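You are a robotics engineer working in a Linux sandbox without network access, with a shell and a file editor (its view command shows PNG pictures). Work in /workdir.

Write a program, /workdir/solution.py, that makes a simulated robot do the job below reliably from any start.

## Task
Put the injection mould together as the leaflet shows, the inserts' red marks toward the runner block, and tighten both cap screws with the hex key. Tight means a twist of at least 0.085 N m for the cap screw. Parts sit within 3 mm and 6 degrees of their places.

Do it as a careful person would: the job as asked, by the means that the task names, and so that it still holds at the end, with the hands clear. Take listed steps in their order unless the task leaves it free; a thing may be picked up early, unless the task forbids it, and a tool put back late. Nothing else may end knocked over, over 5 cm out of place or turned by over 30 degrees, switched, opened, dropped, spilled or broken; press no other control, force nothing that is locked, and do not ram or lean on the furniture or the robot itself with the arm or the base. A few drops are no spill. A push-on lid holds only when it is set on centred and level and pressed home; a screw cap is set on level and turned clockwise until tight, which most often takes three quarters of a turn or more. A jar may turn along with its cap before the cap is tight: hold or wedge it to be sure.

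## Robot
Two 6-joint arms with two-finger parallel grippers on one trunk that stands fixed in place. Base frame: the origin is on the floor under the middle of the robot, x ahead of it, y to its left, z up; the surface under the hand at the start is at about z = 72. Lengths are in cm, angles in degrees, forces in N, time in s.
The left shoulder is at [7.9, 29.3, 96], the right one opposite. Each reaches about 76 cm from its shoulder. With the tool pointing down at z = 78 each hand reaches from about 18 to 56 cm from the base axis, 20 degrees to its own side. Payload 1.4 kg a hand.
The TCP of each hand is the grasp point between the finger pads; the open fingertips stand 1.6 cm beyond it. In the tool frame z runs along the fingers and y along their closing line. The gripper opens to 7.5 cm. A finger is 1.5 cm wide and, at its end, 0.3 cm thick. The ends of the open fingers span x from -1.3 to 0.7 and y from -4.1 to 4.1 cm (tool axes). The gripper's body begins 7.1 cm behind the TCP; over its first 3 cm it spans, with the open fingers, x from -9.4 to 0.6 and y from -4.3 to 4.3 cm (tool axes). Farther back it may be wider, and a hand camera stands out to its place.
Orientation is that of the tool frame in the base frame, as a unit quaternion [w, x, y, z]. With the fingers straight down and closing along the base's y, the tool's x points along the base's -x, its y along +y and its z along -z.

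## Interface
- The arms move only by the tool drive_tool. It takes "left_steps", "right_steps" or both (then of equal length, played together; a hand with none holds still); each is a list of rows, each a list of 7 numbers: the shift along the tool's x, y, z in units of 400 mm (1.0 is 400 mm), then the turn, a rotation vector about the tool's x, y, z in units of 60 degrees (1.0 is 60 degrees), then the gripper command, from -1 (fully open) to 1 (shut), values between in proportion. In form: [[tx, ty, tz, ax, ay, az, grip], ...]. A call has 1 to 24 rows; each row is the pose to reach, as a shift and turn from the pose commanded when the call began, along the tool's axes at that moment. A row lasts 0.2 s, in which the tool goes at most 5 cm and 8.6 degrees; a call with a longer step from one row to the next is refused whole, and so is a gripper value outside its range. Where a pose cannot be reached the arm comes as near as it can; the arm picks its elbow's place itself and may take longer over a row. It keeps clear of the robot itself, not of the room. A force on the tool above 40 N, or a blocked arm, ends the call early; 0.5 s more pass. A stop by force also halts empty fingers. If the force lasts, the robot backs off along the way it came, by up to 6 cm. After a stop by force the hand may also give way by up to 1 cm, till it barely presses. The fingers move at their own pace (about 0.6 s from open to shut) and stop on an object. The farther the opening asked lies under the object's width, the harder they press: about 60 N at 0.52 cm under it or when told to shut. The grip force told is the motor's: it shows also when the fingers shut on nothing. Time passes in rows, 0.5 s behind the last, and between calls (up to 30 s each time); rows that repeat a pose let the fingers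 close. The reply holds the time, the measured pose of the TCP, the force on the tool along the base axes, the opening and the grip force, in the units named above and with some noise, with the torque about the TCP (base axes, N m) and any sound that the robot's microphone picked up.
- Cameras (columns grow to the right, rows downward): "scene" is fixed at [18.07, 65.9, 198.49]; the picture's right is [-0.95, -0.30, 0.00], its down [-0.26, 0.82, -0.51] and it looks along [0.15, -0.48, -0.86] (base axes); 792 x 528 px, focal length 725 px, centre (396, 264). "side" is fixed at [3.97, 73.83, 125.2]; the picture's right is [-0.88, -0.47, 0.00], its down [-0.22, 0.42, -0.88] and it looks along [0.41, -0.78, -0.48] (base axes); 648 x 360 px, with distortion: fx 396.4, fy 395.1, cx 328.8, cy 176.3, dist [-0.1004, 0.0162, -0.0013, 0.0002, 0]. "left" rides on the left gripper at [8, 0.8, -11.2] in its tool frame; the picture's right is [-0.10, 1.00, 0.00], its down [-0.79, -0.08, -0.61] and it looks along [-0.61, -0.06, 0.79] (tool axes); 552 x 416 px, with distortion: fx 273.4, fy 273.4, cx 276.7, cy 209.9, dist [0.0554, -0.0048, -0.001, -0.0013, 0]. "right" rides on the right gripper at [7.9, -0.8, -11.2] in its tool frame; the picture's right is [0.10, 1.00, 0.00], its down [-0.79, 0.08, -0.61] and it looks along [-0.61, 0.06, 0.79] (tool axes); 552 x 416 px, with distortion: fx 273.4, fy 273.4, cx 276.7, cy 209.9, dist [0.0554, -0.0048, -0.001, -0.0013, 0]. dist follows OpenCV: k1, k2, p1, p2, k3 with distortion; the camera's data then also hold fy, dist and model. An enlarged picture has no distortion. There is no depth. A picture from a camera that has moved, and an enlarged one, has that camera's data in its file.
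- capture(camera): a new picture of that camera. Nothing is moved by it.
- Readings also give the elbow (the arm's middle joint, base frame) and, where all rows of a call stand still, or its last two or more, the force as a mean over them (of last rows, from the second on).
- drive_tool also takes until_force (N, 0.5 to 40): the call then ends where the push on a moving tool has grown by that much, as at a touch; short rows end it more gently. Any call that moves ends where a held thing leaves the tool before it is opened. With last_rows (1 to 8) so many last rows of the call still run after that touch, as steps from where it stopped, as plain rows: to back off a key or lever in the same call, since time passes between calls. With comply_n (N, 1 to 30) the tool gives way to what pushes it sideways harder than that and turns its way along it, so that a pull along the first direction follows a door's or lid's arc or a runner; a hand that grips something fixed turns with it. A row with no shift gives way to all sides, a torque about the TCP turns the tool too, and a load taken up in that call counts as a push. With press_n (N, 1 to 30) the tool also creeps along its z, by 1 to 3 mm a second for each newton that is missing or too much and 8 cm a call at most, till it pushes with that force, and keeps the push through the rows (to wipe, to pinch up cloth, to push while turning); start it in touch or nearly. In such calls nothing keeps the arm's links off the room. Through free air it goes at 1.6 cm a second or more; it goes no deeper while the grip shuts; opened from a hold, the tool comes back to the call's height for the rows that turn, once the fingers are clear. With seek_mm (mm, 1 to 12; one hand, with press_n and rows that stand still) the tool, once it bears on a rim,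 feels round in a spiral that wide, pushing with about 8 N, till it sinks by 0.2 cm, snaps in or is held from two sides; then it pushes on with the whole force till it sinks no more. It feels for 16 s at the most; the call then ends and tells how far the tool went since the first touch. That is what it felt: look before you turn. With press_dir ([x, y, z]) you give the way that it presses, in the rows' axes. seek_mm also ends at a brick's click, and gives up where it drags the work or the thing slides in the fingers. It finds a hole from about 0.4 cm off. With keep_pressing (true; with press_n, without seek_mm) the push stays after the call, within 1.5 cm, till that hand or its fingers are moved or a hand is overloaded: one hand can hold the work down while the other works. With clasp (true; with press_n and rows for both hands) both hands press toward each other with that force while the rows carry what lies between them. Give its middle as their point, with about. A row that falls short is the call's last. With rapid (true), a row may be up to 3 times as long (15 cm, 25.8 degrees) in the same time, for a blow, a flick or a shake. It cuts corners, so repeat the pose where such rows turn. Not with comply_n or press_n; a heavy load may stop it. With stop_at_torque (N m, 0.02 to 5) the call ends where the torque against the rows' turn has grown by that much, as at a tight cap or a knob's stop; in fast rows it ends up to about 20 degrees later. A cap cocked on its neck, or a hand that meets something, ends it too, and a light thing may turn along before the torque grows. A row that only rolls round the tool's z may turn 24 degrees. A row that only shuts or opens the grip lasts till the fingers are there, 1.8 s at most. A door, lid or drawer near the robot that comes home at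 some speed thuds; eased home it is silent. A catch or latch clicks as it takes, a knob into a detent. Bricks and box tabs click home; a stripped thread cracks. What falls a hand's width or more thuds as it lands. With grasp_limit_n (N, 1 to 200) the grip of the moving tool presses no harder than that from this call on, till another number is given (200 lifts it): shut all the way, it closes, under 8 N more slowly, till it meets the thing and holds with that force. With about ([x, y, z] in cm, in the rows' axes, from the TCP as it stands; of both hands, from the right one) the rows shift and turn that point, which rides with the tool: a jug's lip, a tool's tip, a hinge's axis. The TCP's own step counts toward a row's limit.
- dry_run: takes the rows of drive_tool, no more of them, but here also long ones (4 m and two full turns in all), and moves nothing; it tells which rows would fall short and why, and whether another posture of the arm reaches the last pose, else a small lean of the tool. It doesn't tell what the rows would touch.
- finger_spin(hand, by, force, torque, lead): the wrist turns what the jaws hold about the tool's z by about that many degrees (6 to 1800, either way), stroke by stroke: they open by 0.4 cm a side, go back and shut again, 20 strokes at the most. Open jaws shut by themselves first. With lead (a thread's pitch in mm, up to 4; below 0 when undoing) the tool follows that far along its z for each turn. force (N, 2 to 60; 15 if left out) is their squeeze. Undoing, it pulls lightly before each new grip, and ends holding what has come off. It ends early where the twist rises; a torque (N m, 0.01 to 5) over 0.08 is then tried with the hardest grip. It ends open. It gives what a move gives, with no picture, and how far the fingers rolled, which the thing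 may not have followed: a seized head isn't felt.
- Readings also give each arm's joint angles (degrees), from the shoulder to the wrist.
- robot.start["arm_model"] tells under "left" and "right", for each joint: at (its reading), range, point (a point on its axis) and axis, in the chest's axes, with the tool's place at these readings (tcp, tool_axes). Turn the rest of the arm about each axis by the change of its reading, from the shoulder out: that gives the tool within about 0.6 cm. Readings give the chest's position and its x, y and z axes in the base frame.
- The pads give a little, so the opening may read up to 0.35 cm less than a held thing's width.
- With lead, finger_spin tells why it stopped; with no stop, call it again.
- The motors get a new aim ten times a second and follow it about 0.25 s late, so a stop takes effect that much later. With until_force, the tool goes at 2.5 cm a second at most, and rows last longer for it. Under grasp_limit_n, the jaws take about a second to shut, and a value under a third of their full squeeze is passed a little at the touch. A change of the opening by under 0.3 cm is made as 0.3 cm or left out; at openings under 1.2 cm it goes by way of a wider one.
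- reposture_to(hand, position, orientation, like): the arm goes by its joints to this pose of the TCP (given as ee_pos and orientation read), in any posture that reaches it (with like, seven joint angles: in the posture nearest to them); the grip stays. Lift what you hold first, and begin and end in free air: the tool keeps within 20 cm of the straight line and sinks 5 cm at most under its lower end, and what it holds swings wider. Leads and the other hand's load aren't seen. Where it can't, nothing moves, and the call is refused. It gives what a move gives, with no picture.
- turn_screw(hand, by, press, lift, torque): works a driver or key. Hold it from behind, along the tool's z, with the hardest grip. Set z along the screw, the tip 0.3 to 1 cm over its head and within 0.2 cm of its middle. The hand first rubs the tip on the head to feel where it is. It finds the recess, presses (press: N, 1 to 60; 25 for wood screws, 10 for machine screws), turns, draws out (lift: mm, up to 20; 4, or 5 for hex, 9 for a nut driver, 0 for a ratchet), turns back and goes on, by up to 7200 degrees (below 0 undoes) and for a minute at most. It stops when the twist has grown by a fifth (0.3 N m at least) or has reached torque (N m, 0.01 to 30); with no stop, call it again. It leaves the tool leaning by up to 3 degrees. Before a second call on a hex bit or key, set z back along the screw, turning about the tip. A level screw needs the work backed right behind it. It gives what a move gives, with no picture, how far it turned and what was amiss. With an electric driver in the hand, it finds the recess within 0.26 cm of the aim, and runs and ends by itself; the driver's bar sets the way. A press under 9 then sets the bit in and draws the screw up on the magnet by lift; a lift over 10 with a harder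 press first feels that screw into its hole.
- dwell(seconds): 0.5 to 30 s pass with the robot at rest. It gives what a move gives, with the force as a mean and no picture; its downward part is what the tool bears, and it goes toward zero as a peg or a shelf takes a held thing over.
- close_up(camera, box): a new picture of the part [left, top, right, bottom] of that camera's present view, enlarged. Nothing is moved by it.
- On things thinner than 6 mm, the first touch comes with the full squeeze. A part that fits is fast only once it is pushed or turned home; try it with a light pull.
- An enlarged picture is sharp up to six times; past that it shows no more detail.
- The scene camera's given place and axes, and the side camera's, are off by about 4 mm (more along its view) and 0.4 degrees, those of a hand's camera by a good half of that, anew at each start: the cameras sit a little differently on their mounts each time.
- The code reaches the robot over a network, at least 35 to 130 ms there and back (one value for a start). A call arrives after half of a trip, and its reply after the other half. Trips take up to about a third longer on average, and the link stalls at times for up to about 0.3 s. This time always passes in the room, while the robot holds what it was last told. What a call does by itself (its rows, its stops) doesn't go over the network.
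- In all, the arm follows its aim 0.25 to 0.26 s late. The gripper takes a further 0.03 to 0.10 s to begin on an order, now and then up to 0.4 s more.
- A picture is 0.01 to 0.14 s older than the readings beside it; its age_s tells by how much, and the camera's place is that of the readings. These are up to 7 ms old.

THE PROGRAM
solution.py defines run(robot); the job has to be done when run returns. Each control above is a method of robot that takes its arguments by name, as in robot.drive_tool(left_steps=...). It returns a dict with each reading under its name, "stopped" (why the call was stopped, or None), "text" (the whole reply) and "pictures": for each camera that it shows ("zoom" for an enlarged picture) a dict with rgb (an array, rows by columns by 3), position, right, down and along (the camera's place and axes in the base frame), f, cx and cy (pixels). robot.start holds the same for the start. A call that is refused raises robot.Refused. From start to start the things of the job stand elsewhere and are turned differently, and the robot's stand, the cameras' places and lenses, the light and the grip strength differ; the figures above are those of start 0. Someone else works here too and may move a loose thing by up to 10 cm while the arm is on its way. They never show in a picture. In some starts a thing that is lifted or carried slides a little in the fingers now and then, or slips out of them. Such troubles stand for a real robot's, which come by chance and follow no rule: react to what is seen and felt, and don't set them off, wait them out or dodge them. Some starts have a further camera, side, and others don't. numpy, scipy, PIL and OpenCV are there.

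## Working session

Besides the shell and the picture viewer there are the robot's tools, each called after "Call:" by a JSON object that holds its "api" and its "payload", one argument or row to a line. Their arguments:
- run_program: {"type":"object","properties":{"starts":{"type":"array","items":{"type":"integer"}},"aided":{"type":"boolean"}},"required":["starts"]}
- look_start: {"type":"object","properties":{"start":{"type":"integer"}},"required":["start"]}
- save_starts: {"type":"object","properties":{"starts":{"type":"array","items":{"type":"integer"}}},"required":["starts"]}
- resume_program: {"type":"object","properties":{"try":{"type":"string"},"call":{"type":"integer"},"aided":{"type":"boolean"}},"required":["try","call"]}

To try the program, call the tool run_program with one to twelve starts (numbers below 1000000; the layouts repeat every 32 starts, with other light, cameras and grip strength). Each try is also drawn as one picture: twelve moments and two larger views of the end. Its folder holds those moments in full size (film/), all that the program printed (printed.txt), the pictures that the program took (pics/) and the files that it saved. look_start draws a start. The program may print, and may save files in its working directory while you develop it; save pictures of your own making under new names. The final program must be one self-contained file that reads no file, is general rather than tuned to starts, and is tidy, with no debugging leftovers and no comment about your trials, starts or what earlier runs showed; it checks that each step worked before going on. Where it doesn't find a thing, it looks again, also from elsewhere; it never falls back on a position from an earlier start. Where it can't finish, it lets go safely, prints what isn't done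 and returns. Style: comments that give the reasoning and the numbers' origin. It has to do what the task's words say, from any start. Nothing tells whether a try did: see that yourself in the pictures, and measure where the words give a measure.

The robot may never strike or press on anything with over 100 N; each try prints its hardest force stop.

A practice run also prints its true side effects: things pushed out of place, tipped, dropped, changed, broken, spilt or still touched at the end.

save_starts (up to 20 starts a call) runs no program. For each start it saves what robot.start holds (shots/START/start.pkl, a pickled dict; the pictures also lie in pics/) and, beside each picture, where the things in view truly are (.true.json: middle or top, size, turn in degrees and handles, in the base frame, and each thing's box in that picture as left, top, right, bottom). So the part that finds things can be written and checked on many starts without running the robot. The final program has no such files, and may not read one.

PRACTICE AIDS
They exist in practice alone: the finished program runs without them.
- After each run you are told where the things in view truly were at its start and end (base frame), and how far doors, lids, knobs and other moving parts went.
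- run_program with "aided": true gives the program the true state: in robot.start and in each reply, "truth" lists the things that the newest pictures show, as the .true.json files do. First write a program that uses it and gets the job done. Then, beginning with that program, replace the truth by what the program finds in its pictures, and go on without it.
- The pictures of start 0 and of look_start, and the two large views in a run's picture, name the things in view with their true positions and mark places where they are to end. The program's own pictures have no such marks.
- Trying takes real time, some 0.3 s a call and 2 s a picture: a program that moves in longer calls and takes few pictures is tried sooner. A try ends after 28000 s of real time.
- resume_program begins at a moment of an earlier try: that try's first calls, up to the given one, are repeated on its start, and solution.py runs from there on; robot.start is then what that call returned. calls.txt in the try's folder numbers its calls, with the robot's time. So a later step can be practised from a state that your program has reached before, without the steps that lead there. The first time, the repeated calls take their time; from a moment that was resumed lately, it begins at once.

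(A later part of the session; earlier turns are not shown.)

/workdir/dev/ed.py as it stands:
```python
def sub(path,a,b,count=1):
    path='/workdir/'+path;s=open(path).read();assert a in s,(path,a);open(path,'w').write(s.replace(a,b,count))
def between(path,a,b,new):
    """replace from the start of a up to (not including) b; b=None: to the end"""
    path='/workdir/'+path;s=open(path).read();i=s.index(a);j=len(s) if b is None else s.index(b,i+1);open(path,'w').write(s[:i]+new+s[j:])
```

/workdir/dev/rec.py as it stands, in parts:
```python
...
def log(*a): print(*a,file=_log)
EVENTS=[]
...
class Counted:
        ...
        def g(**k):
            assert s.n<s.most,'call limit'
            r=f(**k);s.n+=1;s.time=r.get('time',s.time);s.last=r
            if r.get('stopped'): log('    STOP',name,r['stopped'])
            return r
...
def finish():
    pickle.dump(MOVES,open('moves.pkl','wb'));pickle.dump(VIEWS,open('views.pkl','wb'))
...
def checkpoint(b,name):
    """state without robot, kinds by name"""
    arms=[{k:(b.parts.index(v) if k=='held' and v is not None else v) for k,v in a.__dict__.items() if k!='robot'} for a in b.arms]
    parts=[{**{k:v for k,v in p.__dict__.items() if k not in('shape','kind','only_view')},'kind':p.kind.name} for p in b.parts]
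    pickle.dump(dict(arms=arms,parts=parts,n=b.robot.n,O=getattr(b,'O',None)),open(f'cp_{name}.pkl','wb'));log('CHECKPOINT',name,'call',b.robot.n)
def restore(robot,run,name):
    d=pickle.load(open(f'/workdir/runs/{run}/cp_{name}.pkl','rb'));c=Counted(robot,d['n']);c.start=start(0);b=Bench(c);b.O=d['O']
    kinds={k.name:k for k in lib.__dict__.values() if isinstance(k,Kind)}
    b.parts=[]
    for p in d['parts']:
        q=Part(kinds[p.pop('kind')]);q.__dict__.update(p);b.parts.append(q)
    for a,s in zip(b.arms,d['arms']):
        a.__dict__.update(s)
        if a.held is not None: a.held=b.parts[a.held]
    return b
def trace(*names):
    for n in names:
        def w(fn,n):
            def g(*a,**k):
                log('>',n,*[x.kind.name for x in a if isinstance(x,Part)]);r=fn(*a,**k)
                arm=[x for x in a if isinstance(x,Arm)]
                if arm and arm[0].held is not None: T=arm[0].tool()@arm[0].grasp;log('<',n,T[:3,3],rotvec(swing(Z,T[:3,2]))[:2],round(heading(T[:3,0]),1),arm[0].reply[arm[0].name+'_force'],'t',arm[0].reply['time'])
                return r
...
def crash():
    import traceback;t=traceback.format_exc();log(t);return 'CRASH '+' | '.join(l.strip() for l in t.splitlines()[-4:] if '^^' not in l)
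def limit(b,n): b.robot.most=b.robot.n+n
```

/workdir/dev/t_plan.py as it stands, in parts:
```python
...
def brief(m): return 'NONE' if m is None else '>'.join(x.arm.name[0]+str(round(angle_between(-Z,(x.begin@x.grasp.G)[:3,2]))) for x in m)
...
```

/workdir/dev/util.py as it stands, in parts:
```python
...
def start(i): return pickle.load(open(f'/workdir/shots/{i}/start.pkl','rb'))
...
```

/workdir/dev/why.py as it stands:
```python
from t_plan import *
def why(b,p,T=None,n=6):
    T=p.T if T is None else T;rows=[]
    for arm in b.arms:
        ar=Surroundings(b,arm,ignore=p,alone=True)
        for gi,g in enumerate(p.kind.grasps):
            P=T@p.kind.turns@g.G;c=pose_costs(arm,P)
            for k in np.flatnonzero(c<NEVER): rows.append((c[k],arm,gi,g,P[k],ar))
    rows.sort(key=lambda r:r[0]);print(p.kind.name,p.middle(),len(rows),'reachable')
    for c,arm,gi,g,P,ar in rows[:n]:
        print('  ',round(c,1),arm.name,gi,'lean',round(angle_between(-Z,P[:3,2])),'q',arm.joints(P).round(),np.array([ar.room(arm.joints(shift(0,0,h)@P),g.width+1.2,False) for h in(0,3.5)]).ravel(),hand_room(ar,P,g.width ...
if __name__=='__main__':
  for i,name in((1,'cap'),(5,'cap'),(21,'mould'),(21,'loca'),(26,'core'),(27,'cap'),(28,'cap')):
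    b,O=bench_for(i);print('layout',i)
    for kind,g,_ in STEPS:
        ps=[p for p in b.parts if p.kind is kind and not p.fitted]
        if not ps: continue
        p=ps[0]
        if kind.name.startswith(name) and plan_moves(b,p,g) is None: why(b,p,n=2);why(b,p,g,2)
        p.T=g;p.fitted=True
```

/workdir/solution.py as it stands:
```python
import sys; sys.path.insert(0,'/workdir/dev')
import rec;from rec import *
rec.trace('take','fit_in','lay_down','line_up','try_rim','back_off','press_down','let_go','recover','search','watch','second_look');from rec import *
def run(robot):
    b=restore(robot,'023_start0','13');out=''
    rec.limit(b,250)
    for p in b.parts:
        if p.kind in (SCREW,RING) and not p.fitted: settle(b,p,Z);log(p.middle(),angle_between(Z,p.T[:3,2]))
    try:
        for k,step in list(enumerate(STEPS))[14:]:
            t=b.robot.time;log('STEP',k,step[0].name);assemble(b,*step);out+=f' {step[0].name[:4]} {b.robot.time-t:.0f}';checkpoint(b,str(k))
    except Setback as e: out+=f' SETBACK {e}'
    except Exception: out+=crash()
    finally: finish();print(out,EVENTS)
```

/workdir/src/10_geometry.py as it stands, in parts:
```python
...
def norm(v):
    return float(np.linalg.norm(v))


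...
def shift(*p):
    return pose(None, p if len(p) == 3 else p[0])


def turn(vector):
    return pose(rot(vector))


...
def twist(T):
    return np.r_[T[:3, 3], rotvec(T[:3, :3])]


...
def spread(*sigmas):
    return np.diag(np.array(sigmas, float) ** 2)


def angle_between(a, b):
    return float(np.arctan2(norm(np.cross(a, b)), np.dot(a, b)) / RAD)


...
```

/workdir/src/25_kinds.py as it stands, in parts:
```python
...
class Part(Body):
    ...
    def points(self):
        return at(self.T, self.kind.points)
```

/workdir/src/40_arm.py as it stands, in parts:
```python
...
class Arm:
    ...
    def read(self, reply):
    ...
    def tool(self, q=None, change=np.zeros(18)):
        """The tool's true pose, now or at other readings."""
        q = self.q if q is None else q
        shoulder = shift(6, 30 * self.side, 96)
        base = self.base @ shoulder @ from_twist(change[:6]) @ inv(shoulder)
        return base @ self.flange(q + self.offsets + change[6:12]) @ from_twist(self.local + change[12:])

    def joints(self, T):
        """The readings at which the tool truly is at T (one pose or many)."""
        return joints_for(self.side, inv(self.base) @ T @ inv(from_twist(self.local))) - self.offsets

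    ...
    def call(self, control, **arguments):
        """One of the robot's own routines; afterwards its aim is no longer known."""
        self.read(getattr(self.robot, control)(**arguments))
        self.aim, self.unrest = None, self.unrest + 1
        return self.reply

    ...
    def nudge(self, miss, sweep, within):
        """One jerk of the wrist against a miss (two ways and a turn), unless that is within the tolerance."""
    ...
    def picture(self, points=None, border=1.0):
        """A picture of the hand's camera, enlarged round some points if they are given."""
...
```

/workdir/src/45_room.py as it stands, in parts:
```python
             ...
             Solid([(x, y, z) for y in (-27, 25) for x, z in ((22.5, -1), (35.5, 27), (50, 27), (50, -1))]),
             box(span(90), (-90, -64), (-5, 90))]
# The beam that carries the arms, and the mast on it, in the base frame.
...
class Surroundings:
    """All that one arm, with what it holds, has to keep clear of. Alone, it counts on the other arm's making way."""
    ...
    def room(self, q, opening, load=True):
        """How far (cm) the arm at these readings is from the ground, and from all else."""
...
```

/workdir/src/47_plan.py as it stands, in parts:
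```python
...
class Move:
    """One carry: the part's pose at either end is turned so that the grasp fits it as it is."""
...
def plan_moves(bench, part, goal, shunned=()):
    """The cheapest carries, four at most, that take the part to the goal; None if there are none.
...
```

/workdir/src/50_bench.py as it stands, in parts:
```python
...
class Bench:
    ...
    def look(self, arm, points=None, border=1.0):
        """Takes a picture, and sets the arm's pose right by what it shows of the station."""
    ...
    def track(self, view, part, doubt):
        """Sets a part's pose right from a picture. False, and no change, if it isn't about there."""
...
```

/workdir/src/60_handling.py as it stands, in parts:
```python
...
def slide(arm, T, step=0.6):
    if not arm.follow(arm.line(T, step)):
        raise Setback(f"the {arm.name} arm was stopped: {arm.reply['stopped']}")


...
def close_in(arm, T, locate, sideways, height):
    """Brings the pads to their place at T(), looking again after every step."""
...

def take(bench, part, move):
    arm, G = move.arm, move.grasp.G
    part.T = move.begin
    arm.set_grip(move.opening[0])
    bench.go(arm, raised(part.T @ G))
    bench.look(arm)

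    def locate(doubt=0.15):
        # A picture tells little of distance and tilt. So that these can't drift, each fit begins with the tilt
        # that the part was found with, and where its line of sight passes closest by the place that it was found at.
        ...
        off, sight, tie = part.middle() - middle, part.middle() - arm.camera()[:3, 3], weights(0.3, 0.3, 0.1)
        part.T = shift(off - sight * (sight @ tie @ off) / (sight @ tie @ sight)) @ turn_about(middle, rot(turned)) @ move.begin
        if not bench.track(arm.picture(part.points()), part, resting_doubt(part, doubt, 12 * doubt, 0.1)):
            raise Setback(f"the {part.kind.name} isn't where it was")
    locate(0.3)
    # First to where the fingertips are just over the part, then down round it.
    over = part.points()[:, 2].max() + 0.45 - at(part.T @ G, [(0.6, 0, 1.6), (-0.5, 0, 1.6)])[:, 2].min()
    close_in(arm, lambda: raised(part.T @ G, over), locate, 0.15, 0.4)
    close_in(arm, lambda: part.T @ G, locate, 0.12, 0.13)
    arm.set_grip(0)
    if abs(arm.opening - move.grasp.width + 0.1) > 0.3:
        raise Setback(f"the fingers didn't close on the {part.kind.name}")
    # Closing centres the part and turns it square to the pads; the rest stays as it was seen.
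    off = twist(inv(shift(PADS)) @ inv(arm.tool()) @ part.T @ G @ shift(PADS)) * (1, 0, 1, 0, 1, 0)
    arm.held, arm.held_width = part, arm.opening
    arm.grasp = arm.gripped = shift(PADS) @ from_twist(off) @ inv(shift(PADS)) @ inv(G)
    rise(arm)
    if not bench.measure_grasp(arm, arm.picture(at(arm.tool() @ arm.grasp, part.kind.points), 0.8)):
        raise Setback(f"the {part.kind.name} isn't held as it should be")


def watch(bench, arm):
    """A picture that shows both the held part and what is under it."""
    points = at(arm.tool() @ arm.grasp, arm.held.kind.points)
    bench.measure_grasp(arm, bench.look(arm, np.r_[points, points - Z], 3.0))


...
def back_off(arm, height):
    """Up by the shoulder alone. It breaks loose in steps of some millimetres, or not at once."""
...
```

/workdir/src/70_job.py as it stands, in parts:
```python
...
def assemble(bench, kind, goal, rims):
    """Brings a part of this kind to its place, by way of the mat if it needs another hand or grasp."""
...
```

View /tmp/a.png

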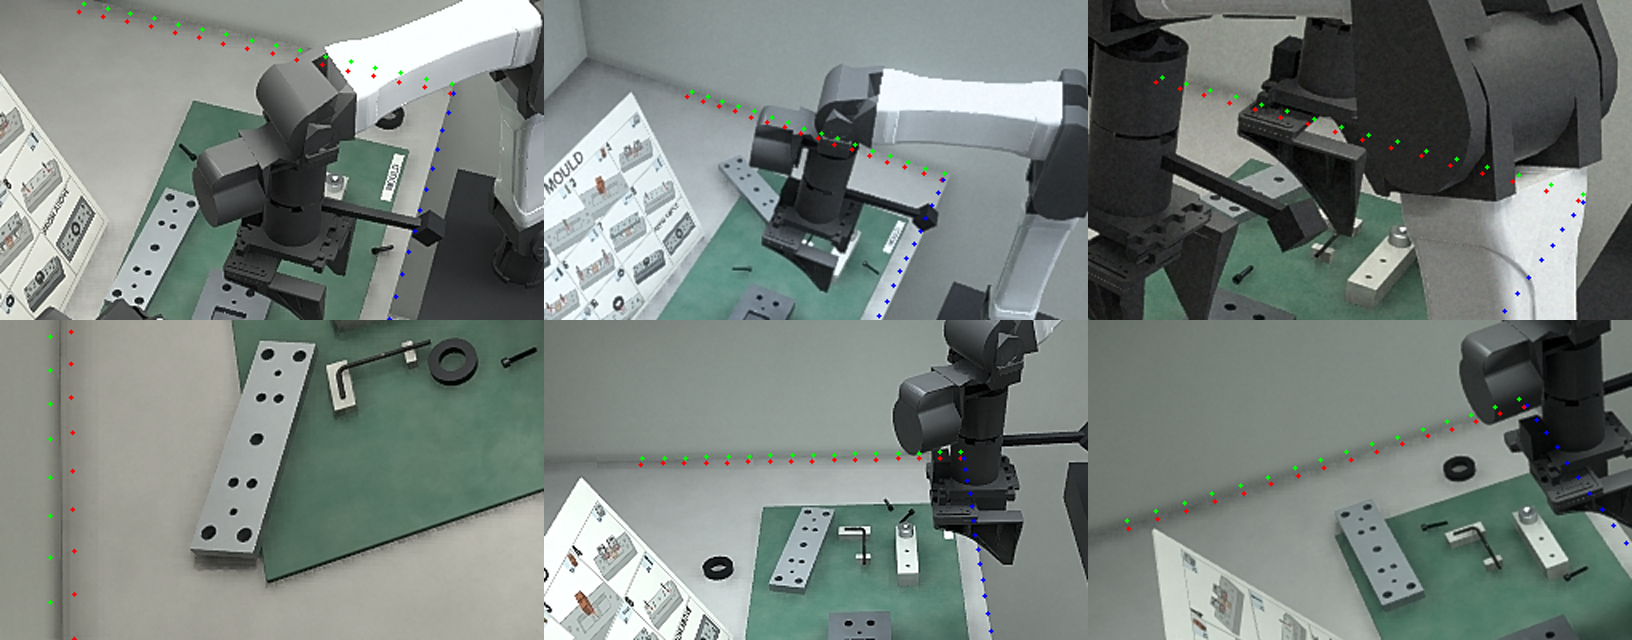

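```bash
cd /workdir && sed -i 's/box(span(90), (-90, -64), (-5, 90))/box(span(90), (-90, -59.2), (-5, 90))/' src/45_room.py && sed -n 18,182p runs/026_start0/log.txt | grep -v "^> watch\|  look  " | cut -c1-150 | sed 's/cap screw True//; s/^< watch//' | head -84
```

```text
> fit_in
    follow 26 [ 30.52  21.07 -49.39  94.03  49.29 -37.67] err [ 0.06 -0.45  0.9   0.16 -0.42 -0.13] tip [-0.37 -0.15  0.01]
  look #8 right t=1310.0 ok=True 436/469 [-0.39  0.03 -0.01  0.1  -0.53  0.01]
  track #9  0.68/19 [ 0.11 -0.01 -0.06 -0.12  0.83 -0.02]
 [-0.09  6.55  7.19] [-0.93  0.72] -44.9 [-0.4, -0.8, -0.4] t 1310.0
> line_up
    follow 3 [ 0.3   1.4   0.51 -2.95  0.81 -0.16] err [-0.   -0.47  1.16 -0.44  0.01 -0.04] tip [-0.29 -0.08 -0.05]
  track #10  0.63/19 [ 0.22  0.02 -0.08  0.2  -0.98  0.01]
 [-0.01  6.9   5.77] [-1.53 -1.46] -45.1 [-0.9, -0.5, -0.2] t 1312.0
    jerk [-0.5   0.36  0.  ] -> [-0.06  0.02  0.4  -0.81  0.51 -0.1 ]
  track #11  0.76/21 [ 0.   -0.   -0.01  0.08  0.18  0.03]
 [-0.12  7.2   5.72] [-0.35 -0.82] -45.3 [4.9, 1.5, -1.2] t 1313.1
    jerk [-0.45 -0.81  0.  ] -> [-0.09  0.01  0.01 -0.2  -0.2   0.1 ]
  track #12  0.71/21 [ 0.02 -0.   -0.01  0.1  -0.16  0.04]
 [-0.05  7.15  5.66] [-0.7 -1.3] -45.2 [3.7, 1.0, 0.4] t 1314.3
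    jerk [-0.28 -0.55  0.  ] -> [ 0.    0.01  0.01  0.01 -0.   -0.1 ]
  track #13  0.82/22 [ 0.04 -0.02 -0.01 -0.18 -0.46 -0.  ]
 [-0.05  7.11  5.65] [-1.15 -1.31] -45.3 [3.9, 1.2, 0.9] t 1315.5
    jerk [-0.3  -0.44  0.  ] -> [-0.02 -0.01  0.01  0.01 -0.    0.  ]
  track #14  0.77/22 [ 0.01 -0.01 -0.01  0.01  0.1   0.02]
 [-0.07  7.14  5.66] [-0.62 -1.05] -45.2 [3.5, 1.5, -0.6] t 1316.7
    jerk [-0.31 -0.57  0.  ] -> [-0.01 -0.01  0.06 -0.03  0.01 -0.01]
  track #15  0.77/22 [ 0.02 -0.02 -0.01 -0.06 -0.13  0.02]
 [-0.06  7.13  5.65] [-0.83 -1.18] -45.3 [4.0, 0.8, -0.3] t 1317.8
    jerk [-0.32 -0.5   0.  ] -> [ 0.11 -0.03 -0.04  0.01 -0.02  0.01]
  track #16  0.77/22 [ 0.02 -0.01 -0.01 -0.05 -0.11  0.02]
 [-0.06  7.13  5.66] [-0.82 -1.2 ] -45.2 [4.4, 0.5, 1.2] t 1319.0
    jerk [-0.32 -0.5   0.  ] -> [ 0.05 -0.06  0.06  0.01  0.01  0.  ]
  track #17  0.77/22 [ 0.02 -0.02 -0.01 -0.08 -0.15  0.01]
 [-0.06  7.12  5.66] [-0.86 -1.21] -45.3 [6.2, 0.8, 1.1] t 1320.2
    jerk [-0.32 -0.48  0.  ] -> [ 0.01  0.    0.    0.    0.   -0.  ]
  track #18  0.80/20 [ 0.02 -0.01 -0.01 -0.04 -0.14  0.02]
 [-0.06  7.12  5.66] [-0.83 -1.26] -45.3 [4.1, 0.1, 0.5] t 1321.3
    jerk [-0.32 -0.48  0.  ] -> [0. 0. 0. 0. 0. 0.]
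  track #19  0.80/20 [ 0.02 -0.01 -0.01 -0.01 -0.08  0.02]
 [-0.06  7.12  5.66] [-0.77 -1.25] -45.2 [4.7, 1.3, 0.0] t 1322.5
    jerk [-0.32 -0.49  0.  ] -> [-0.05 -0.01 -0.    0.   -0.08 -0.  ]
  track #20  0.70/20 [ 0.03 -0.01 -0.01 -0.06 -0.29  0.01]
 [-0.05  7.11  5.65] [-0.96 -1.38] -45.2 [3.4, 0.3, 0.9] t 1323.7
    jerk [-0.31 -0.44  0.  ] -> [-0.01 -0.02  0.02 -0.07 -0.    0.01]
  track #21  0.82/22 [ 0.05 -0.02 -0.01 -0.2  -0.54 -0.01]
 [-0.05  7.09  5.65] [-1.23 -1.49] -45.3 [2.2, -0.2, 1.6] t 1324.9
    jerk [-0.31 -0.37  0.  ] -> [-0.   -0.01 -0.    0.01  0.    0.  ]
  track #22  0.77/22 [ 0.02 -0.01 -0.01 -0.07 -0.07  0.01]
 [-0.06  7.12  5.66] [-0.81 -1.28] -45.2 [1.4, 0.0, 1.4] t 1326.1
    jerk [-0.31 -0.46  0.  ] -> [ 0.03  0.01 -0.   -0.01  0.01 -0.  ]
  track #23  0.76/21 [ 0.03 -0.02 -0.01 -0.04 -0.27  0.02]
 [-0.05  7.11  5.66] [-0.94 -1.48] -45.2 [3.6, 0.4, -0.8] t 1327.3
    jerk [-0.3  -0.42  0.  ] -> [-0.03 -0.09  0.29 -0.12  0.19 -0.  ]
  track #24  0.78/18 [-0.06 -0.01  0.   -0.01  1.08  0.02]
 [-0.2   7.21  5.66] [ 0.2  -0.33] -45.3 [6.7, 0.7, 1.5] t 1328.5
    jerk [-0.55 -0.92  0.  ] -> [-0.02  0.01  0.16 -0.04  0.2  -0.01]
  track #25  0.57/21 [ 0.01 -0.   -0.01  0.11  0.01  0.04]
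 [-0.23  7.19  5.65] [-0.36 -0.97] -45.3 [7.5, 0.9, 1.4] t 1329.7
    jerk [-0.61 -0.88  0.  ] -> [-0.02  0.    0.05 -0.06  0.09  0.01]
  track #26 cap screw False 0.56/18 [0. 0. 0. 0. 0. 0.]
 [-0.23  7.19  5.65] [-0.32 -0.94] -45.4 [4.4, 0.1, 2.2] t 1330.9
    jerk [-0.61 -0.89  0.  ] -> [ 0.02  0.   -0.   -0.    0.01 -0.  ]
  track #27  0.67/21 [-0.06 -0.02  0.   -0.06  1.06  0.02]
 [-0.28  7.23  5.66] [ 0.3  -0.11] -45.4 [3.1, 0.3, 0.8] t 1332.1
< line_up [-0.28  7.23  5.66] [ 0.3  -0.11] -45.4 [3.1, 0.3, 0.8] t 1332.1
> try_rim
< try_rim [-0.65  7.46  5.49] [1.37 1.21] -46.1 [2.5, -1.3, 7.2] t 1339.3
  track #28  0.75/20 [ 0.   -0.   -0.    0.07  0.19  0.03]
 [-0.39  7.34  5.62] [1.   0.99] -46.2 [2.5, -1.3, 7.2] t 1339.3
> line_up
> back_off
< back_off [-0.27  7.38  6.39] [1.38 0.35] -46.3 [4.2, 1.0, -2.3] t 1340.9
    follow 2 [-0.06  2.08 -3.93  2.41 -1.85  0.94] err [-0.12 -0.57  0.71 -0.35 -0.04  0.06] tip [-0.05 -0.11  0.13]
  track #29  0.86/21 [ 0.01 -0.   -0.01  0.11  0.05  0.04]
 [0.13 6.95 5.94] [ 0.3  -0.23] -45.2 [1.4, 0.3, 0.2] t 1342.3
    jerk [-0.28 -0.08  0.  ] -> [-0.04 -0.02  0.38 -0.71 -0.4  -0.  ]
  track #30  0.85/20 [ 0.01 -0.   -0.01  0.06  0.08  0.03]
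 [0.18 6.82 5.63] [-0.06 -0.69] -45.0 [5.8, 1.4, -0.9] t 1343.6
    jerk [0.05 0.42 0.  ] -> [0.05 0.01 0.72 0.02 0.51 0.  ]
  track #31 cap screw False 0.53/17 [0. 0. 0. 0. 0. 0.]
 [-0.19  6.9   5.58] [0.12 0.21] -45.1 [1.7, -0.1, -0.6] t 1344.8
> back_off
< back_off [-0.11  6.92  6.01] [ 0.26 -0.28] -45.1 [5.1, 0.8, -2.1] t 1346.4
  track #32  0.76/17 [ 0.14  0.04 -0.07  0.34  0.09  0.02]
 [-0.02  6.84  5.89] [ 0.45 -0.32] -45.1 [5.1, 0.8, -2.1] t 1346.4
    jerk [-0.63  0.15 -0.  ] -> [-0.    0.08  0.1  -1.78  0.1   0.  ]
  track #33  0.90/21 [ 0.01 -0.01 -0.01  0.08  0.05  0.04]
 [0.44 7.09 5.64] [ 0.8  -1.78] -45.2 [4.7, 1.3, -1.2] t 1347.6
```

```bash
cd /workdir && ./p - <<'E'
from ed import *
between('src/60_handling.py','''    lag = np.zeros(3)
    for _ in range(18):''','def shaken','''    lag, touch, stuck, floor = np.zeros(3), 0.0, 0, arm.floor.copy()
    for _ in range(18):
        foot, held, before = arm.grasp[:3, 3], arm.held, arm.q
        sweep, miss = arm.sweep(foot), arm.miss(T @ inv(arm.grasp), foot)
        slant = sweep[:3, 1] / sweep[2, 1]
        landing = np.array([[1, 0, -slant[0], 0], [0, 1, -slant[1], 0], [0, 0, 0, 1]])
        gap = held.points()[:, 2].min() - T[2, 3] - touch
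        if stuck > 2 and gap < 0.45:      # the wrist doesn't budge: the part is lower than it seems, and touches
            touch, gap, stuck, arm.floor = touch + gap, 0, 0, floor.copy()
        if gap < 0.2:
            back_off(arm, 0.5 - gap)
        elif gap > 1.05 or norm((landing @ miss)[:2]) > 0.6 or angle_between(held.T[:3, 2], T[:3, 2]) > 2.5:
            target = shift((0.6 + touch) * slant + lag) @ T @ inv(arm.grasp)
            if gap < 0.6:
                back_off(arm, 0.9 - gap)
            slide(arm, target)
            lag = 0.5 * lag + 0.6 * arm.miss(target, foot)[:3]
        elif arm.nudge(landing @ miss, landing @ sweep, within):
            stuck = stuck + 1 if np.abs(arm.q - before)[3:].max() < 0.04 else 0
        else:
            break
        watch(bench, arm)
    return -miss[2] - touch


''')
E
sed -i "s/b=restore(robot,'023_start0','13')/b=restore(robot,'026_start0','15')/; s/STEPS))\[14:\]/STEPS))[16:]/" solution.py; cat > /tmp/t.py <<'E'
from rec import *
from t_plan import brief
from why import why
class R: start=start(0);Refused=Exception
b=restore(R(),'026_start0','15')
p=[p for p in b.parts if p.kind is RING][0]
m=plan_moves(b,p,STEPS[16][1]);print(brief(m));why(b,p,n=3)
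for x in m: print(x.arm.joints(x.begin@x.grasp.G),Surroundings(b,x.arm,ignore=p).room(x.arm.joints(x.begin@x.grasp.G),6))
E
./p /tmp/t.py
```

```text
r0
locating ring [-11.47 -48.81  -0.25] 101 reachable
   0.0 right 0 lean 0 q [-57.  52.  87.  40.  -2.   1.] [ 0.07 -2.84  3.57 -2.84] (1000.0, None)
   0.0 right 0 lean 0 q [-59.  51.  88.  39.  -2. -13.] [ 0.07 -3.34  3.57 -3.34] (1000.0, None)
   0.0 right 0 lean 0 q [-56.  52.  87.  39.  -2.  14.] [ 0.07 -2.07  2.98 -2.07] (1000.0, None)
[-51.59  48.79  93.35  36.41  -2.41  55.01] (np.float64(0.06583590942908368), np.float64(1.263488006591797))
```

```bash
cd /workdir && ./p - <<'E'
from ed import *
sub('src/60_handling.py','''def take(bench, part, move):
    arm, G = move.arm, move.grasp.G''','''def reach_round(bench, part, move):
    """Puts the open fingers round a part. Returns the function that measures its pose anew."""
    arm, G = move.arm, move.grasp.G''')
sub('src/60_handling.py','''    close_in(arm, lambda: part.T @ G, locate, 0.12, 0.13)
''','''    close_in(arm, lambda: part.T @ G, locate, 0.12, 0.13)
    return locate


def take(bench, part, move):
    arm, G = move.arm, move.grasp.G
    reach_round(bench, part, move)
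''')
E
cat > solution.py <<'E'
import sys; sys.path.insert(0,'/workdir/dev')
import rec;from rec import *
rec.trace('take','fit_in','lay_down','line_up','try_rim','back_off','press_down','let_go','recover','search','watch','second_look');from rec import *
def tr(r): return [(t['centre'],t['yaw'],t['tilt']) for t in r.get('truth',[]) if t['name']=='cap screw']
def run(robot):
    b=restore(robot,'026_start0','15');out=''
    rec.limit(b,150)
    try:
        assemble(b,*STEPS[16]);checkpoint(b,'16')
        a=b.arms[1];p=[p for p in b.parts if p.kind is SCREW and p.T[1,3]<0][0];g=SCREW.grasps[14]
        T=shift(0,-7,SCREW_START)@turn(-90*Z)
        log([ (y,a.joints(shift(0,-7,SCREW_START)@turn(y*Z)@g.G).round()) for y in(-90,-45,0,45,90)])
        T=shift(0,-7,SCREW_START)@turn(0*Z)
        loc=reach_round(b,p,Move(a,g,T,T,(1.9,1.9),True));checkpoint(b,'round');log(tr(b.robot.last))
        for k in range(4):
            r=a.call('finger_spin',hand='right',by=360,force=8,lead=1.0);log(r['text']);log('tool',twist(inv(T@g.G)@a.tool()))
            v=b.look(a);b.track(a.picture(p.points()),p,spread(.1,.1,.2,1,1,1));log(tr(b.robot.last),'tool',twist(inv(T@g.G)@a.tool()))
    except Setback as e: out+=f' SETBACK {e}'
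    except Exception: out+=crash()
    finally: finish();print(out,EVENTS)
E
```

```text
(no output)
```

Call:
{"api": "resume_program", "payload": {
  "try": "026_start0",
  "call": 1147,
  "aided": true
}}

```text
start 0: the program ran to its end; ended at 1427 s after 7 calls; force stops 0; side effects: none; picture: runs/027_start0/film.png
truly, at the start (base frame, cm): guide pillar middle [49.0, 24.5, 76.0], turned -90.0 degrees; guide pillar middle [49.0, 20.0, 76.0], turned -90.0 degrees; guide pillar middle [49.0, 15.5, 76.0], turned -90.0 degrees; guide pillar middle [49.0, 11.0, 76.0], turned -90.0 degrees; brass sprue pin middle [41.5, 10.6, 74.9], turned -90.0 degrees; runner block middle [53.2, 7.0, 74.0], turned -175.0 degrees; cavity insert middle [34.0, 34.3, 73.2], turned -102.0 degrees; cavity insert middle [54.4, 21.2, 74.0], turned -73.0 degrees; core pin middle [30.2, 8.7, 74.1], turned 115.0 degrees; core pin middle [54.7, 30.9, 73.3], turned -41.0 degrees; core pin middle [31.3, 25.0, 74.1], turned -170.0 degrees; core pin middle [22.0, 5.7, 73.3], turned 125.0 degrees; mould plate middle [52.6, -28.0, 73.5], turned 85.0 degrees; sprue bush middle [32.0, -45.0, 75.4], turned -90.0 degrees; locating ring middle [28.1, -63.5, 72.5], turned 159.0 degrees; cap screw middle [54.1, -47.0, 73.2], turned 37.0 degrees
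truly, at the end (base frame, cm): guide pillar middle [37.8, -5.5, 76.2], turned 150.0 degrees; guide pillar middle [37.8, -23.5, 76.2], turned -86.0 degrees; guide pillar middle [41.0, -5.5, 76.2], turned -30.0 degrees; guide pillar middle [41.0, -23.5, 76.2], turned -126.0 degrees; mould plate middle [39.5, -14.6, 77.5], turned 90.0 degrees; sprue bush middle [38.2, -34.3, 74.1], turned -20.0 degrees; locating ring middle [28.1, -63.5, 72.5], turned 159.0 degrees
 SETBACK no free way for the right arm ["the locating ring isn't where it was"]
```

```bash
cd /workdir && cat runs/027_start0/log.txt | cut -c1-200; tail -14 runs/027_start0/calls.txt; sed -n 1140,1152p runs/026_start0/calls.txt; tail -2 runs/026_start0/calls.txt;  sed -n 1012,1022p runs/023_start0/calls.txt; wc -l runs/02[2-6]_start0/calls.txt
```

```text
> take locating ring
    follow 19 [-64.99  11.01  -3.13  -5.99  -0.21  70.1 ] err [-22.63 -11.66  22.58 -13.29   0.3   -0.4 ] tip [-15.66   0.4   -0.63]
  look #1 right t=1423.1 ok=True 71/74 [ 0.04  0.07  0.01 -0.11  0.02 -0.04]
  track #2 locating ring False 0.90/248 [0. 0. 0. 0. 0. 0.]
PRINT the locating ring isn't where it was
> recover locating ring
    follow 5 [ 0.07 -6.56 -1.67  8.23  0.   -0.07] err [-34.67  -3.81   9.1   -9.82   4.4   10.97] tip [-11.03   9.1   -1.5 ]
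  look #3 right t=1427.3 ok=False 0/16 [-0.05 -0.02 -0.01  0.08  0.   -0.06]
> search
1141 1411.6 s drive_tool
1142 1411.7 s close_up
1143 1412.6 s drive_tool
1144 1413.9 s drive_tool
1145 1415.8 s drive_tool
1146 1415.9 s capture
1147 1416.1 s close_up
1148 1417.9 s drive_tool
1149 1423.1 s drive_tool
1150 1423.2 s capture
1151 1423.3 s close_up
1152 1424.7 s drive_tool
1153 1427.3 s drive_tool
1154 1427.4 s capture
1140 1408.7 s close_up
1141 1411.8 s drive_tool
1142 1411.8 s close_up
1143 1412.7 s drive_tool
1144 1414.0 s drive_tool
1145 1416.0 s drive_tool
1146 1416.1 s capture
1147 1416.3 s close_up
1148 1418.0 s drive_tool
1149 1423.5 s drive_tool
1150 1425.5 s drive_tool
1151 1425.5 s capture
1152 1425.7 s close_up
1205 1492.0 s close_up
1206 1494.0 s drive_tool
1012 1279.2 s close_up
1013 1280.0 s drive_tool
1014 1281.3 s drive_tool
1015 1283.3 s drive_tool
1016 1283.4 s capture
1017 1283.6 s close_up
1018 1284.6 s drive_tool
1019 1290.0 s drive_tool
1020 1293.4 s drive_tool
1021 1293.5 s capture
1022 1293.6 s close_up
  1326 runs/022_start0/calls.txt
  1037 runs/023_start0/calls.txt
  1017 runs/024_start0/calls.txt
  1017 runs/025_start0/calls.txt
  1206 runs/026_start0/calls.txt
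  5603 total
```

View /workdir/runs/027_start0/film.png

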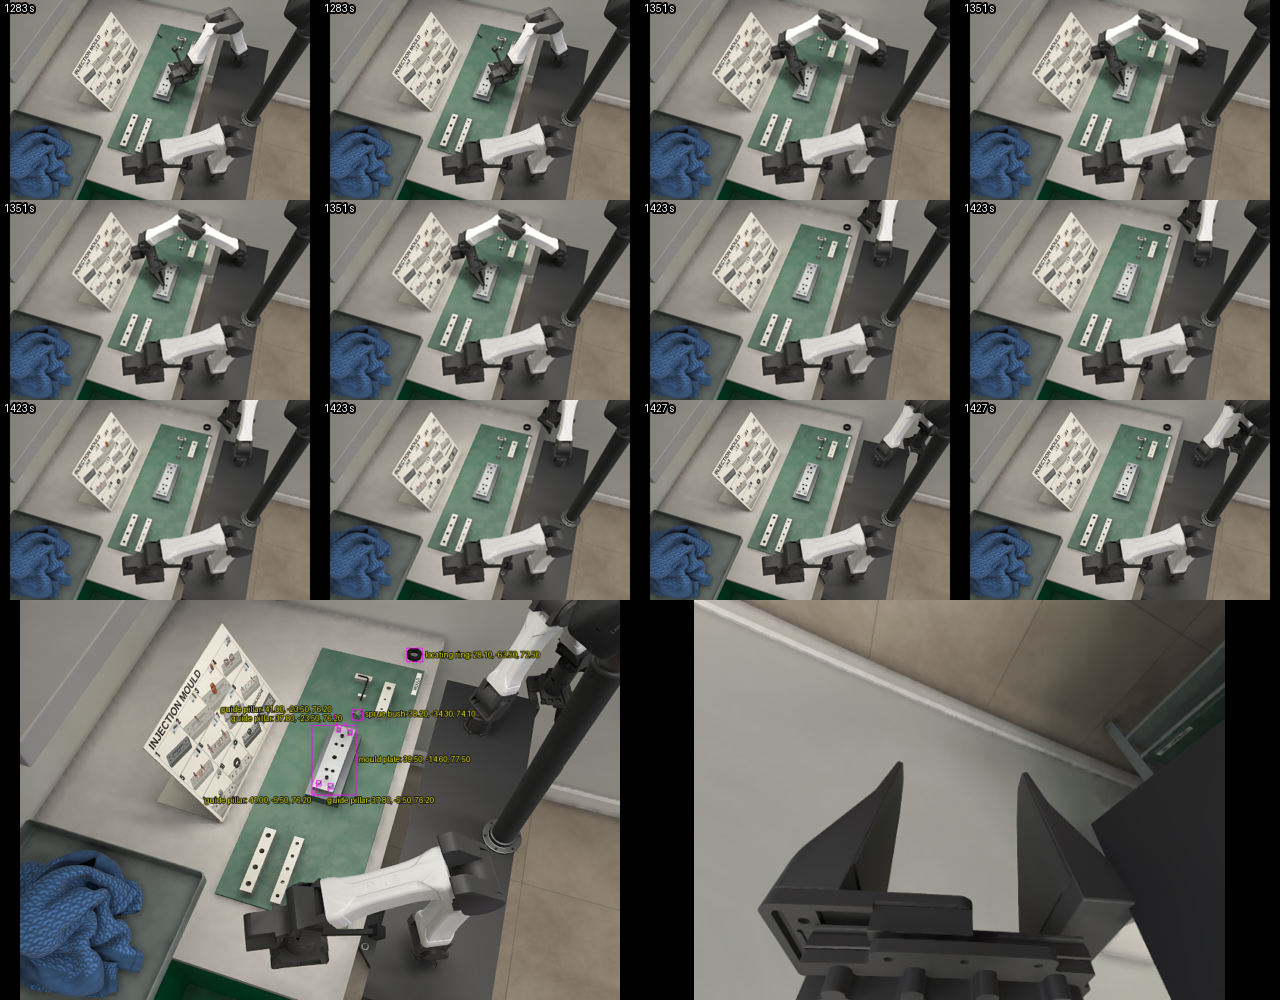

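```bash
cd /workdir && ./p - <<'E'
from ed import *
sub('dev/rec.py',"""        if a.held is not None: a.held=b.parts[a.held]
""","""        if a.held is not None: a.held=b.parts[a.held]
        if '/runs/' in os.getcwd():
            q=a.q;a.read(robot.start);assert np.abs(a.q-q).max()<3,('replay differs',a.q-q)
    c.time=robot.start['time']
""")
E
cat > solution.py <<'E'
import sys; sys.path.insert(0,'/workdir/dev')
import rec;from rec import *
rec.trace('take','fit_in','lay_down','line_up','try_rim','back_off','press_down','let_go','recover','search','watch','second_look');from rec import *
def tr(r): return [(t['centre'],t['yaw'],t['tilt']) for t in r.get('truth',[]) if t['name']=='cap screw']
def run(robot):
    b=restore(robot,'023_start0','13');out=''
    rec.limit(b,150)
    try:
        a=b.arms[1];p=[p for p in b.parts if p.kind is SCREW and p.fitted][0];g=SCREW.grasps[14]
        log([ (y,a.joints(shift(0,-7,SCREW_START)@turn(y*Z)@g.G).round()) for y in(-90,-45,0,45,90)])
        T=shift(0,-7,SCREW_START)@turn(0*Z)
        loc=reach_round(b,p,Move(a,g,T,T,(1.9,1.9),True));checkpoint(b,'round');log(tr(b.robot.last))
        for k in range(4):
            r=a.call('finger_spin',hand='right',by=360,force=8,lead=1.0);log(r['text']);log('tool',twist(inv(T@g.G)@a.tool()))
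            v=b.look(a);b.track(a.picture(p.points()),p,spread(.1,.1,.2,1,1,1));log(tr(b.robot.last),'tool',twist(inv(T@g.G)@a.tool()))
    except Setback as e: out+=f' SETBACK {e}'
    except Exception: out+=crash()
    finally: finish();print(out,EVENTS)
E
```

```text
(no output)
```

Call:
{"api": "resume_program", "payload": {
  "try": "023_start0",
  "call": 1017,
  "aided": true
}}

```text
start 0: the program ran to its end; ended at 1557 s after 29 calls; force stops 0; side effects: mould plate is still touched; mould screw1 is still touched; picture: runs/028_start0/film.png
truly, at the start (base frame, cm): guide pillar middle [49.0, 24.5, 76.0], turned -90.0 degrees; guide pillar middle [49.0, 20.0, 76.0], turned -90.0 degrees; guide pillar middle [49.0, 15.5, 76.0], turned -90.0 degrees; guide pillar middle [49.0, 11.0, 76.0], turned -90.0 degrees; brass sprue pin middle [41.5, 10.6, 74.9], turned -90.0 degrees; runner block middle [53.2, 7.0, 74.0], turned -175.0 degrees; cavity insert middle [34.0, 34.3, 73.2], turned -102.0 degrees; cavity insert middle [54.4, 21.2, 74.0], turned -73.0 degrees; core pin middle [30.2, 8.7, 74.1], turned 115.0 degrees; core pin middle [54.7, 30.9, 73.3], turned -41.0 degrees; core pin middle [31.3, 25.0, 74.1], turned -170.0 degrees; core pin middle [22.0, 5.7, 73.3], turned 125.0 degrees; mould plate middle [52.6, -28.0, 73.5], turned 85.0 degrees; sprue bush middle [32.0, -45.0, 75.4], turned -90.0 degrees; locating ring middle [28.1, -63.5, 72.5], turned 159.0 degrees; cap screw middle [54.1, -47.0, 73.2], turned 37.0 degrees
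truly, at the end (base frame, cm): guide pillar middle [37.9, -5.4, 76.2], turned 145.0 degrees; guide pillar middle [37.8, -23.5, 76.2], turned -75.0 degrees; guide pillar middle [41.1, -5.5, 76.2], turned -32.0 degrees; guide pillar middle [41.0, -23.5, 76.2], turned -111.0 degrees; brass sprue pin middle [39.4, -14.5, 75.0], turned -45.0 degrees; runner block middle [39.4, -14.5, 75.6], turned 90.0 degrees; core pin middle [38.6, -18.8, 76.7], turned -162.0 degrees; core pin middle [40.3, -18.8, 76.7], turned 108.0 degrees; mould plate middle [39.4, -14.4, 77.5], turned 89.0 degrees; sprue bush middle [32.0, -45.0, 75.4], turned -90.0 degrees; locating ring middle [28.1, -63.5, 72.5], turned 159.0 degrees; cap screw middle [54.1, -47.0, 73.2], turned 37.0 degrees; cap screw middle [39.4, -21.5, 77.3], turned -34.0 degrees; mould bolster middle [39.5, -14.5, 74.2], turned -90.0 degrees; mould board middle [40.0, -14.5, 73.7], turned -90.0 degrees; hex key middle [40.3, -43.5, 74.4], turned -90.0 degrees
 []
```

```bash
cd /workdir && d=$(ls runs | tail -1); echo $d; cut -c1-420 runs/$d/log.txt | grep -v "^left_\|^chest\|elbow"
```

```text
028_start0
[(-90, array([  9.,  26., 117.,  36.,  -2., -94.])), (-45, array([ 10.,  31., 107.,  40.,  -2., -50.])), (0, array([ 14.,  35., 102.,  42.,  -2.,  -9.])), (45, array([ 19.,  34., 103.,  42.,  -2.,  31.])), (90, array([ 23.,  30., 110.,  39.,  -2.,  72.]))]
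    follow 25 [ -29.52    5.58  -31.11   29.16   43.1  -106.92] err [ 0.06 -0.38  0.41  0.22  0.11  0.01] tip [-0.27  0.    0.1 ]
  look #1 right t=1292.6 ok=True 510/596 [0.27 0.1  0.19 0.1  0.12 0.15]
  track #2 cap screw True 0.75/71 [-0.04  0.08 -0.01  0.11 -0.27  0.02]
    follow 5 [-0.17  2.75  1.61 -5.06 -0.    0.27] err [ 0.02 -0.08  0.44  0.02 -0.02 -0.06] tip [-0.27 -0.06 -0.09]
  track #3 cap screw True 0.73/74 [ 0.    0.01 -0.02  0.34 -0.14 -0.01]
    jerk [-0.62 -0.    0.  ] -> [ 0.04  0.02 -0.   -0.71 -0.08 -0.  ]
  track #4 cap screw True 0.71/73 [-0.01  0.   -0.02  0.22 -0.14 -0.01]
    follow 2 [-0.11  1.28  0.25 -1.12  0.25  0.1 ] err [-0.17 -0.04  0.74 -0.11  0.07  0.39] tip [-0.4  -0.21 -0.2 ]
  track #5 cap screw True 0.69/75 [ 0.04 -0.03  0.    0.14 -0.08  0.01]
    follow 2 [ 0.23  0.48 -1.85  0.85 -0.13 -0.45] err [-0.15 -0.42  0.2  -0.27  0.12  0.25] tip [ 0.11 -0.05  0.16]
  track #6 cap screw True 0.77/74 [-0.05  0.06 -0.02  0.15 -0.17 -0.  ]
    follow 1 [ 0.27  0.1   0.8  -0.5  -0.13 -0.38] err [-0.21 -0.13  0.31  0.13  0.11  0.38] tip [-0.19 -0.17 -0.01]
  track #7 cap screw True 0.73/74 [ 0.05  0.02  0.02  0.03 -0.16 -0.  ]
    jerk [-0.43  0.16 -0.  ] -> [-0.15 -0.03  0.05 -0.6   0.42 -0.01]
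  track #8 cap screw True 0.69/75 [ 0.01 -0.06  0.    0.2  -0.11 -0.  ]
CHECKPOINT round call 1034
[([54.1, -47.0, 73.2], 37.0, 85), ([39.4, -21.5, 77.3], 42.0, 0)]
time: 1378.4
right_ee_pos: [37.64, -20.18, 80.09]
right_orientation: [-0.034, 0.807, 0.59, 0.001]
right_force: [-2.5, 1.6, 10.7]
right_mean force: [-3.53, 1.16, 9.18]
right_ft_torque: [-0.3, -0.28, -0.08]
right_opening: 7.46
right_grip_force: 0.0
right_joint angles: [8.6, 23.1, 0.0, 121.3, 37.4, 86.5, 116.2]
fingers rolled: 92.0
strokes: 4
tool [  1.41   0.73   0.03   1.17   7.57 112.81]
  look #9 right t=1378.4 ok=True 293/386 [ 0.07 -0.38 -0.21 -0.33  0.43 -0.07]
  track #10 cap screw True 0.68/74 [-0.05 -0.01  0.08 -0.12 -0.33 -0.02]
[([54.1, -47.0, 73.2], 37.0, 85), ([39.4, -21.5, 77.3], -37.0, 0)] tool [  1.73   0.92  -0.22   0.52   7.52 112.78]
time: 1450.5
right_ee_pos: [39.49, -20.74, 78.89]
right_orientation: [-0.012, 0.811, 0.585, 0.006]
right_force: [-0.5, 0.7, 2.4]
right_mean force: [-0.3, 0.58, 2.35]
right_ft_torque: [-0.01, 0.08, 0.07]
right_opening: 7.5
right_grip_force: 0.1
right_joint angles: [8.2, 26.3, 0.0, 119.3, 34.4, 88.5, 116.6]
fingers rolled: 3.0
strokes: 3
tool [ -0.1    0.36   1.    -0.26   4.53 113.53]
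  look #11 right t=1450.5 ok=True 342/461 [-0.14  0.1   0.11 -0.06 -0.29 -0.3 ]
  track #12 cap screw True 0.68/74 [-0.03  0.01 -0.05 -0.    0.32 -0.01]
[([54.1, -47.0, 73.2], 37.0, 85), ([39.5, -21.5, 77.3], -35.0, 0)] tool [ -0.13   0.21   1.11  -0.03   4.28 113.23]
    STOP finger_spin the arm has no room for the strokes
time: 1500.8
right_ee_pos: [39.32, -20.59, 78.22]
right_orientation: [-0.02, 0.802, 0.597, -0.002]
right_force: [-1.2, -1.1, 5.6]
right_ft_torque: [-0.01, 0.02, 0.32]
right_opening: 6.97
right_grip_force: 6.3
right_joint angles: [8.2, 28.2, 0.0, 118.3, 34.8, 88.1, 114.9]
fingers rolled: 3.0
strokes: 3
stopped: the arm has no room for the strokes
tool [  0.02   0.36   1.77   1.04   5.36 111.56]
  look #13 right t=1500.8 ok=True 411/453 [-0.01  0.21  0.02  0.53  0.14 -0.27]
  track #14 cap screw True 0.71/73 [ 0.12 -0.04 -0.07  0.18  0.87 -0.  ]
[([54.1, -47.0, 73.2], 37.0, 85), ([39.5, -21.5, 77.3], -35.0, 0)] tool [ -0.18   0.26   1.81   1.24   5.96 111.27]
    STOP finger_spin the grip shut on nothing
time: 1556.8
right_ee_pos: [40.57, -20.77, 79.7]
right_orientation: [-0.009, 0.811, 0.585, 0.005]
right_force: [-0.3, 0.7, 2.8]
right_mean force: [0.03, -0.03, 1.37]
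right_ft_torque: [-0.07, 0.0, 0.02]
right_opening: 3.42
right_grip_force: 7.9
right_joint angles: [8.1, 26.9, 0.0, 115.9, 37.2, 88.8, 116.5]
fingers rolled: 1.0
strokes: 1
stopped: the grip shut on nothing
tool [ -1.42   0.09   0.35   0.29   4.54 112.99]
  look #15 right t=1556.8 ok=True 420/458 [-0.19  0.11  0.02 -0.01 -0.09  0.49]
  track #16 cap screw True 0.91/43 [-0.04 -0.05  0.09  0.53  0.72 -0.  ]
[([54.1, -47.0, 73.2], 37.0, 85), ([39.4, -21.5, 77.3], -34.0, 0)] tool [ -1.44  -0.13   0.38   0.4    4.48 113.48]
```

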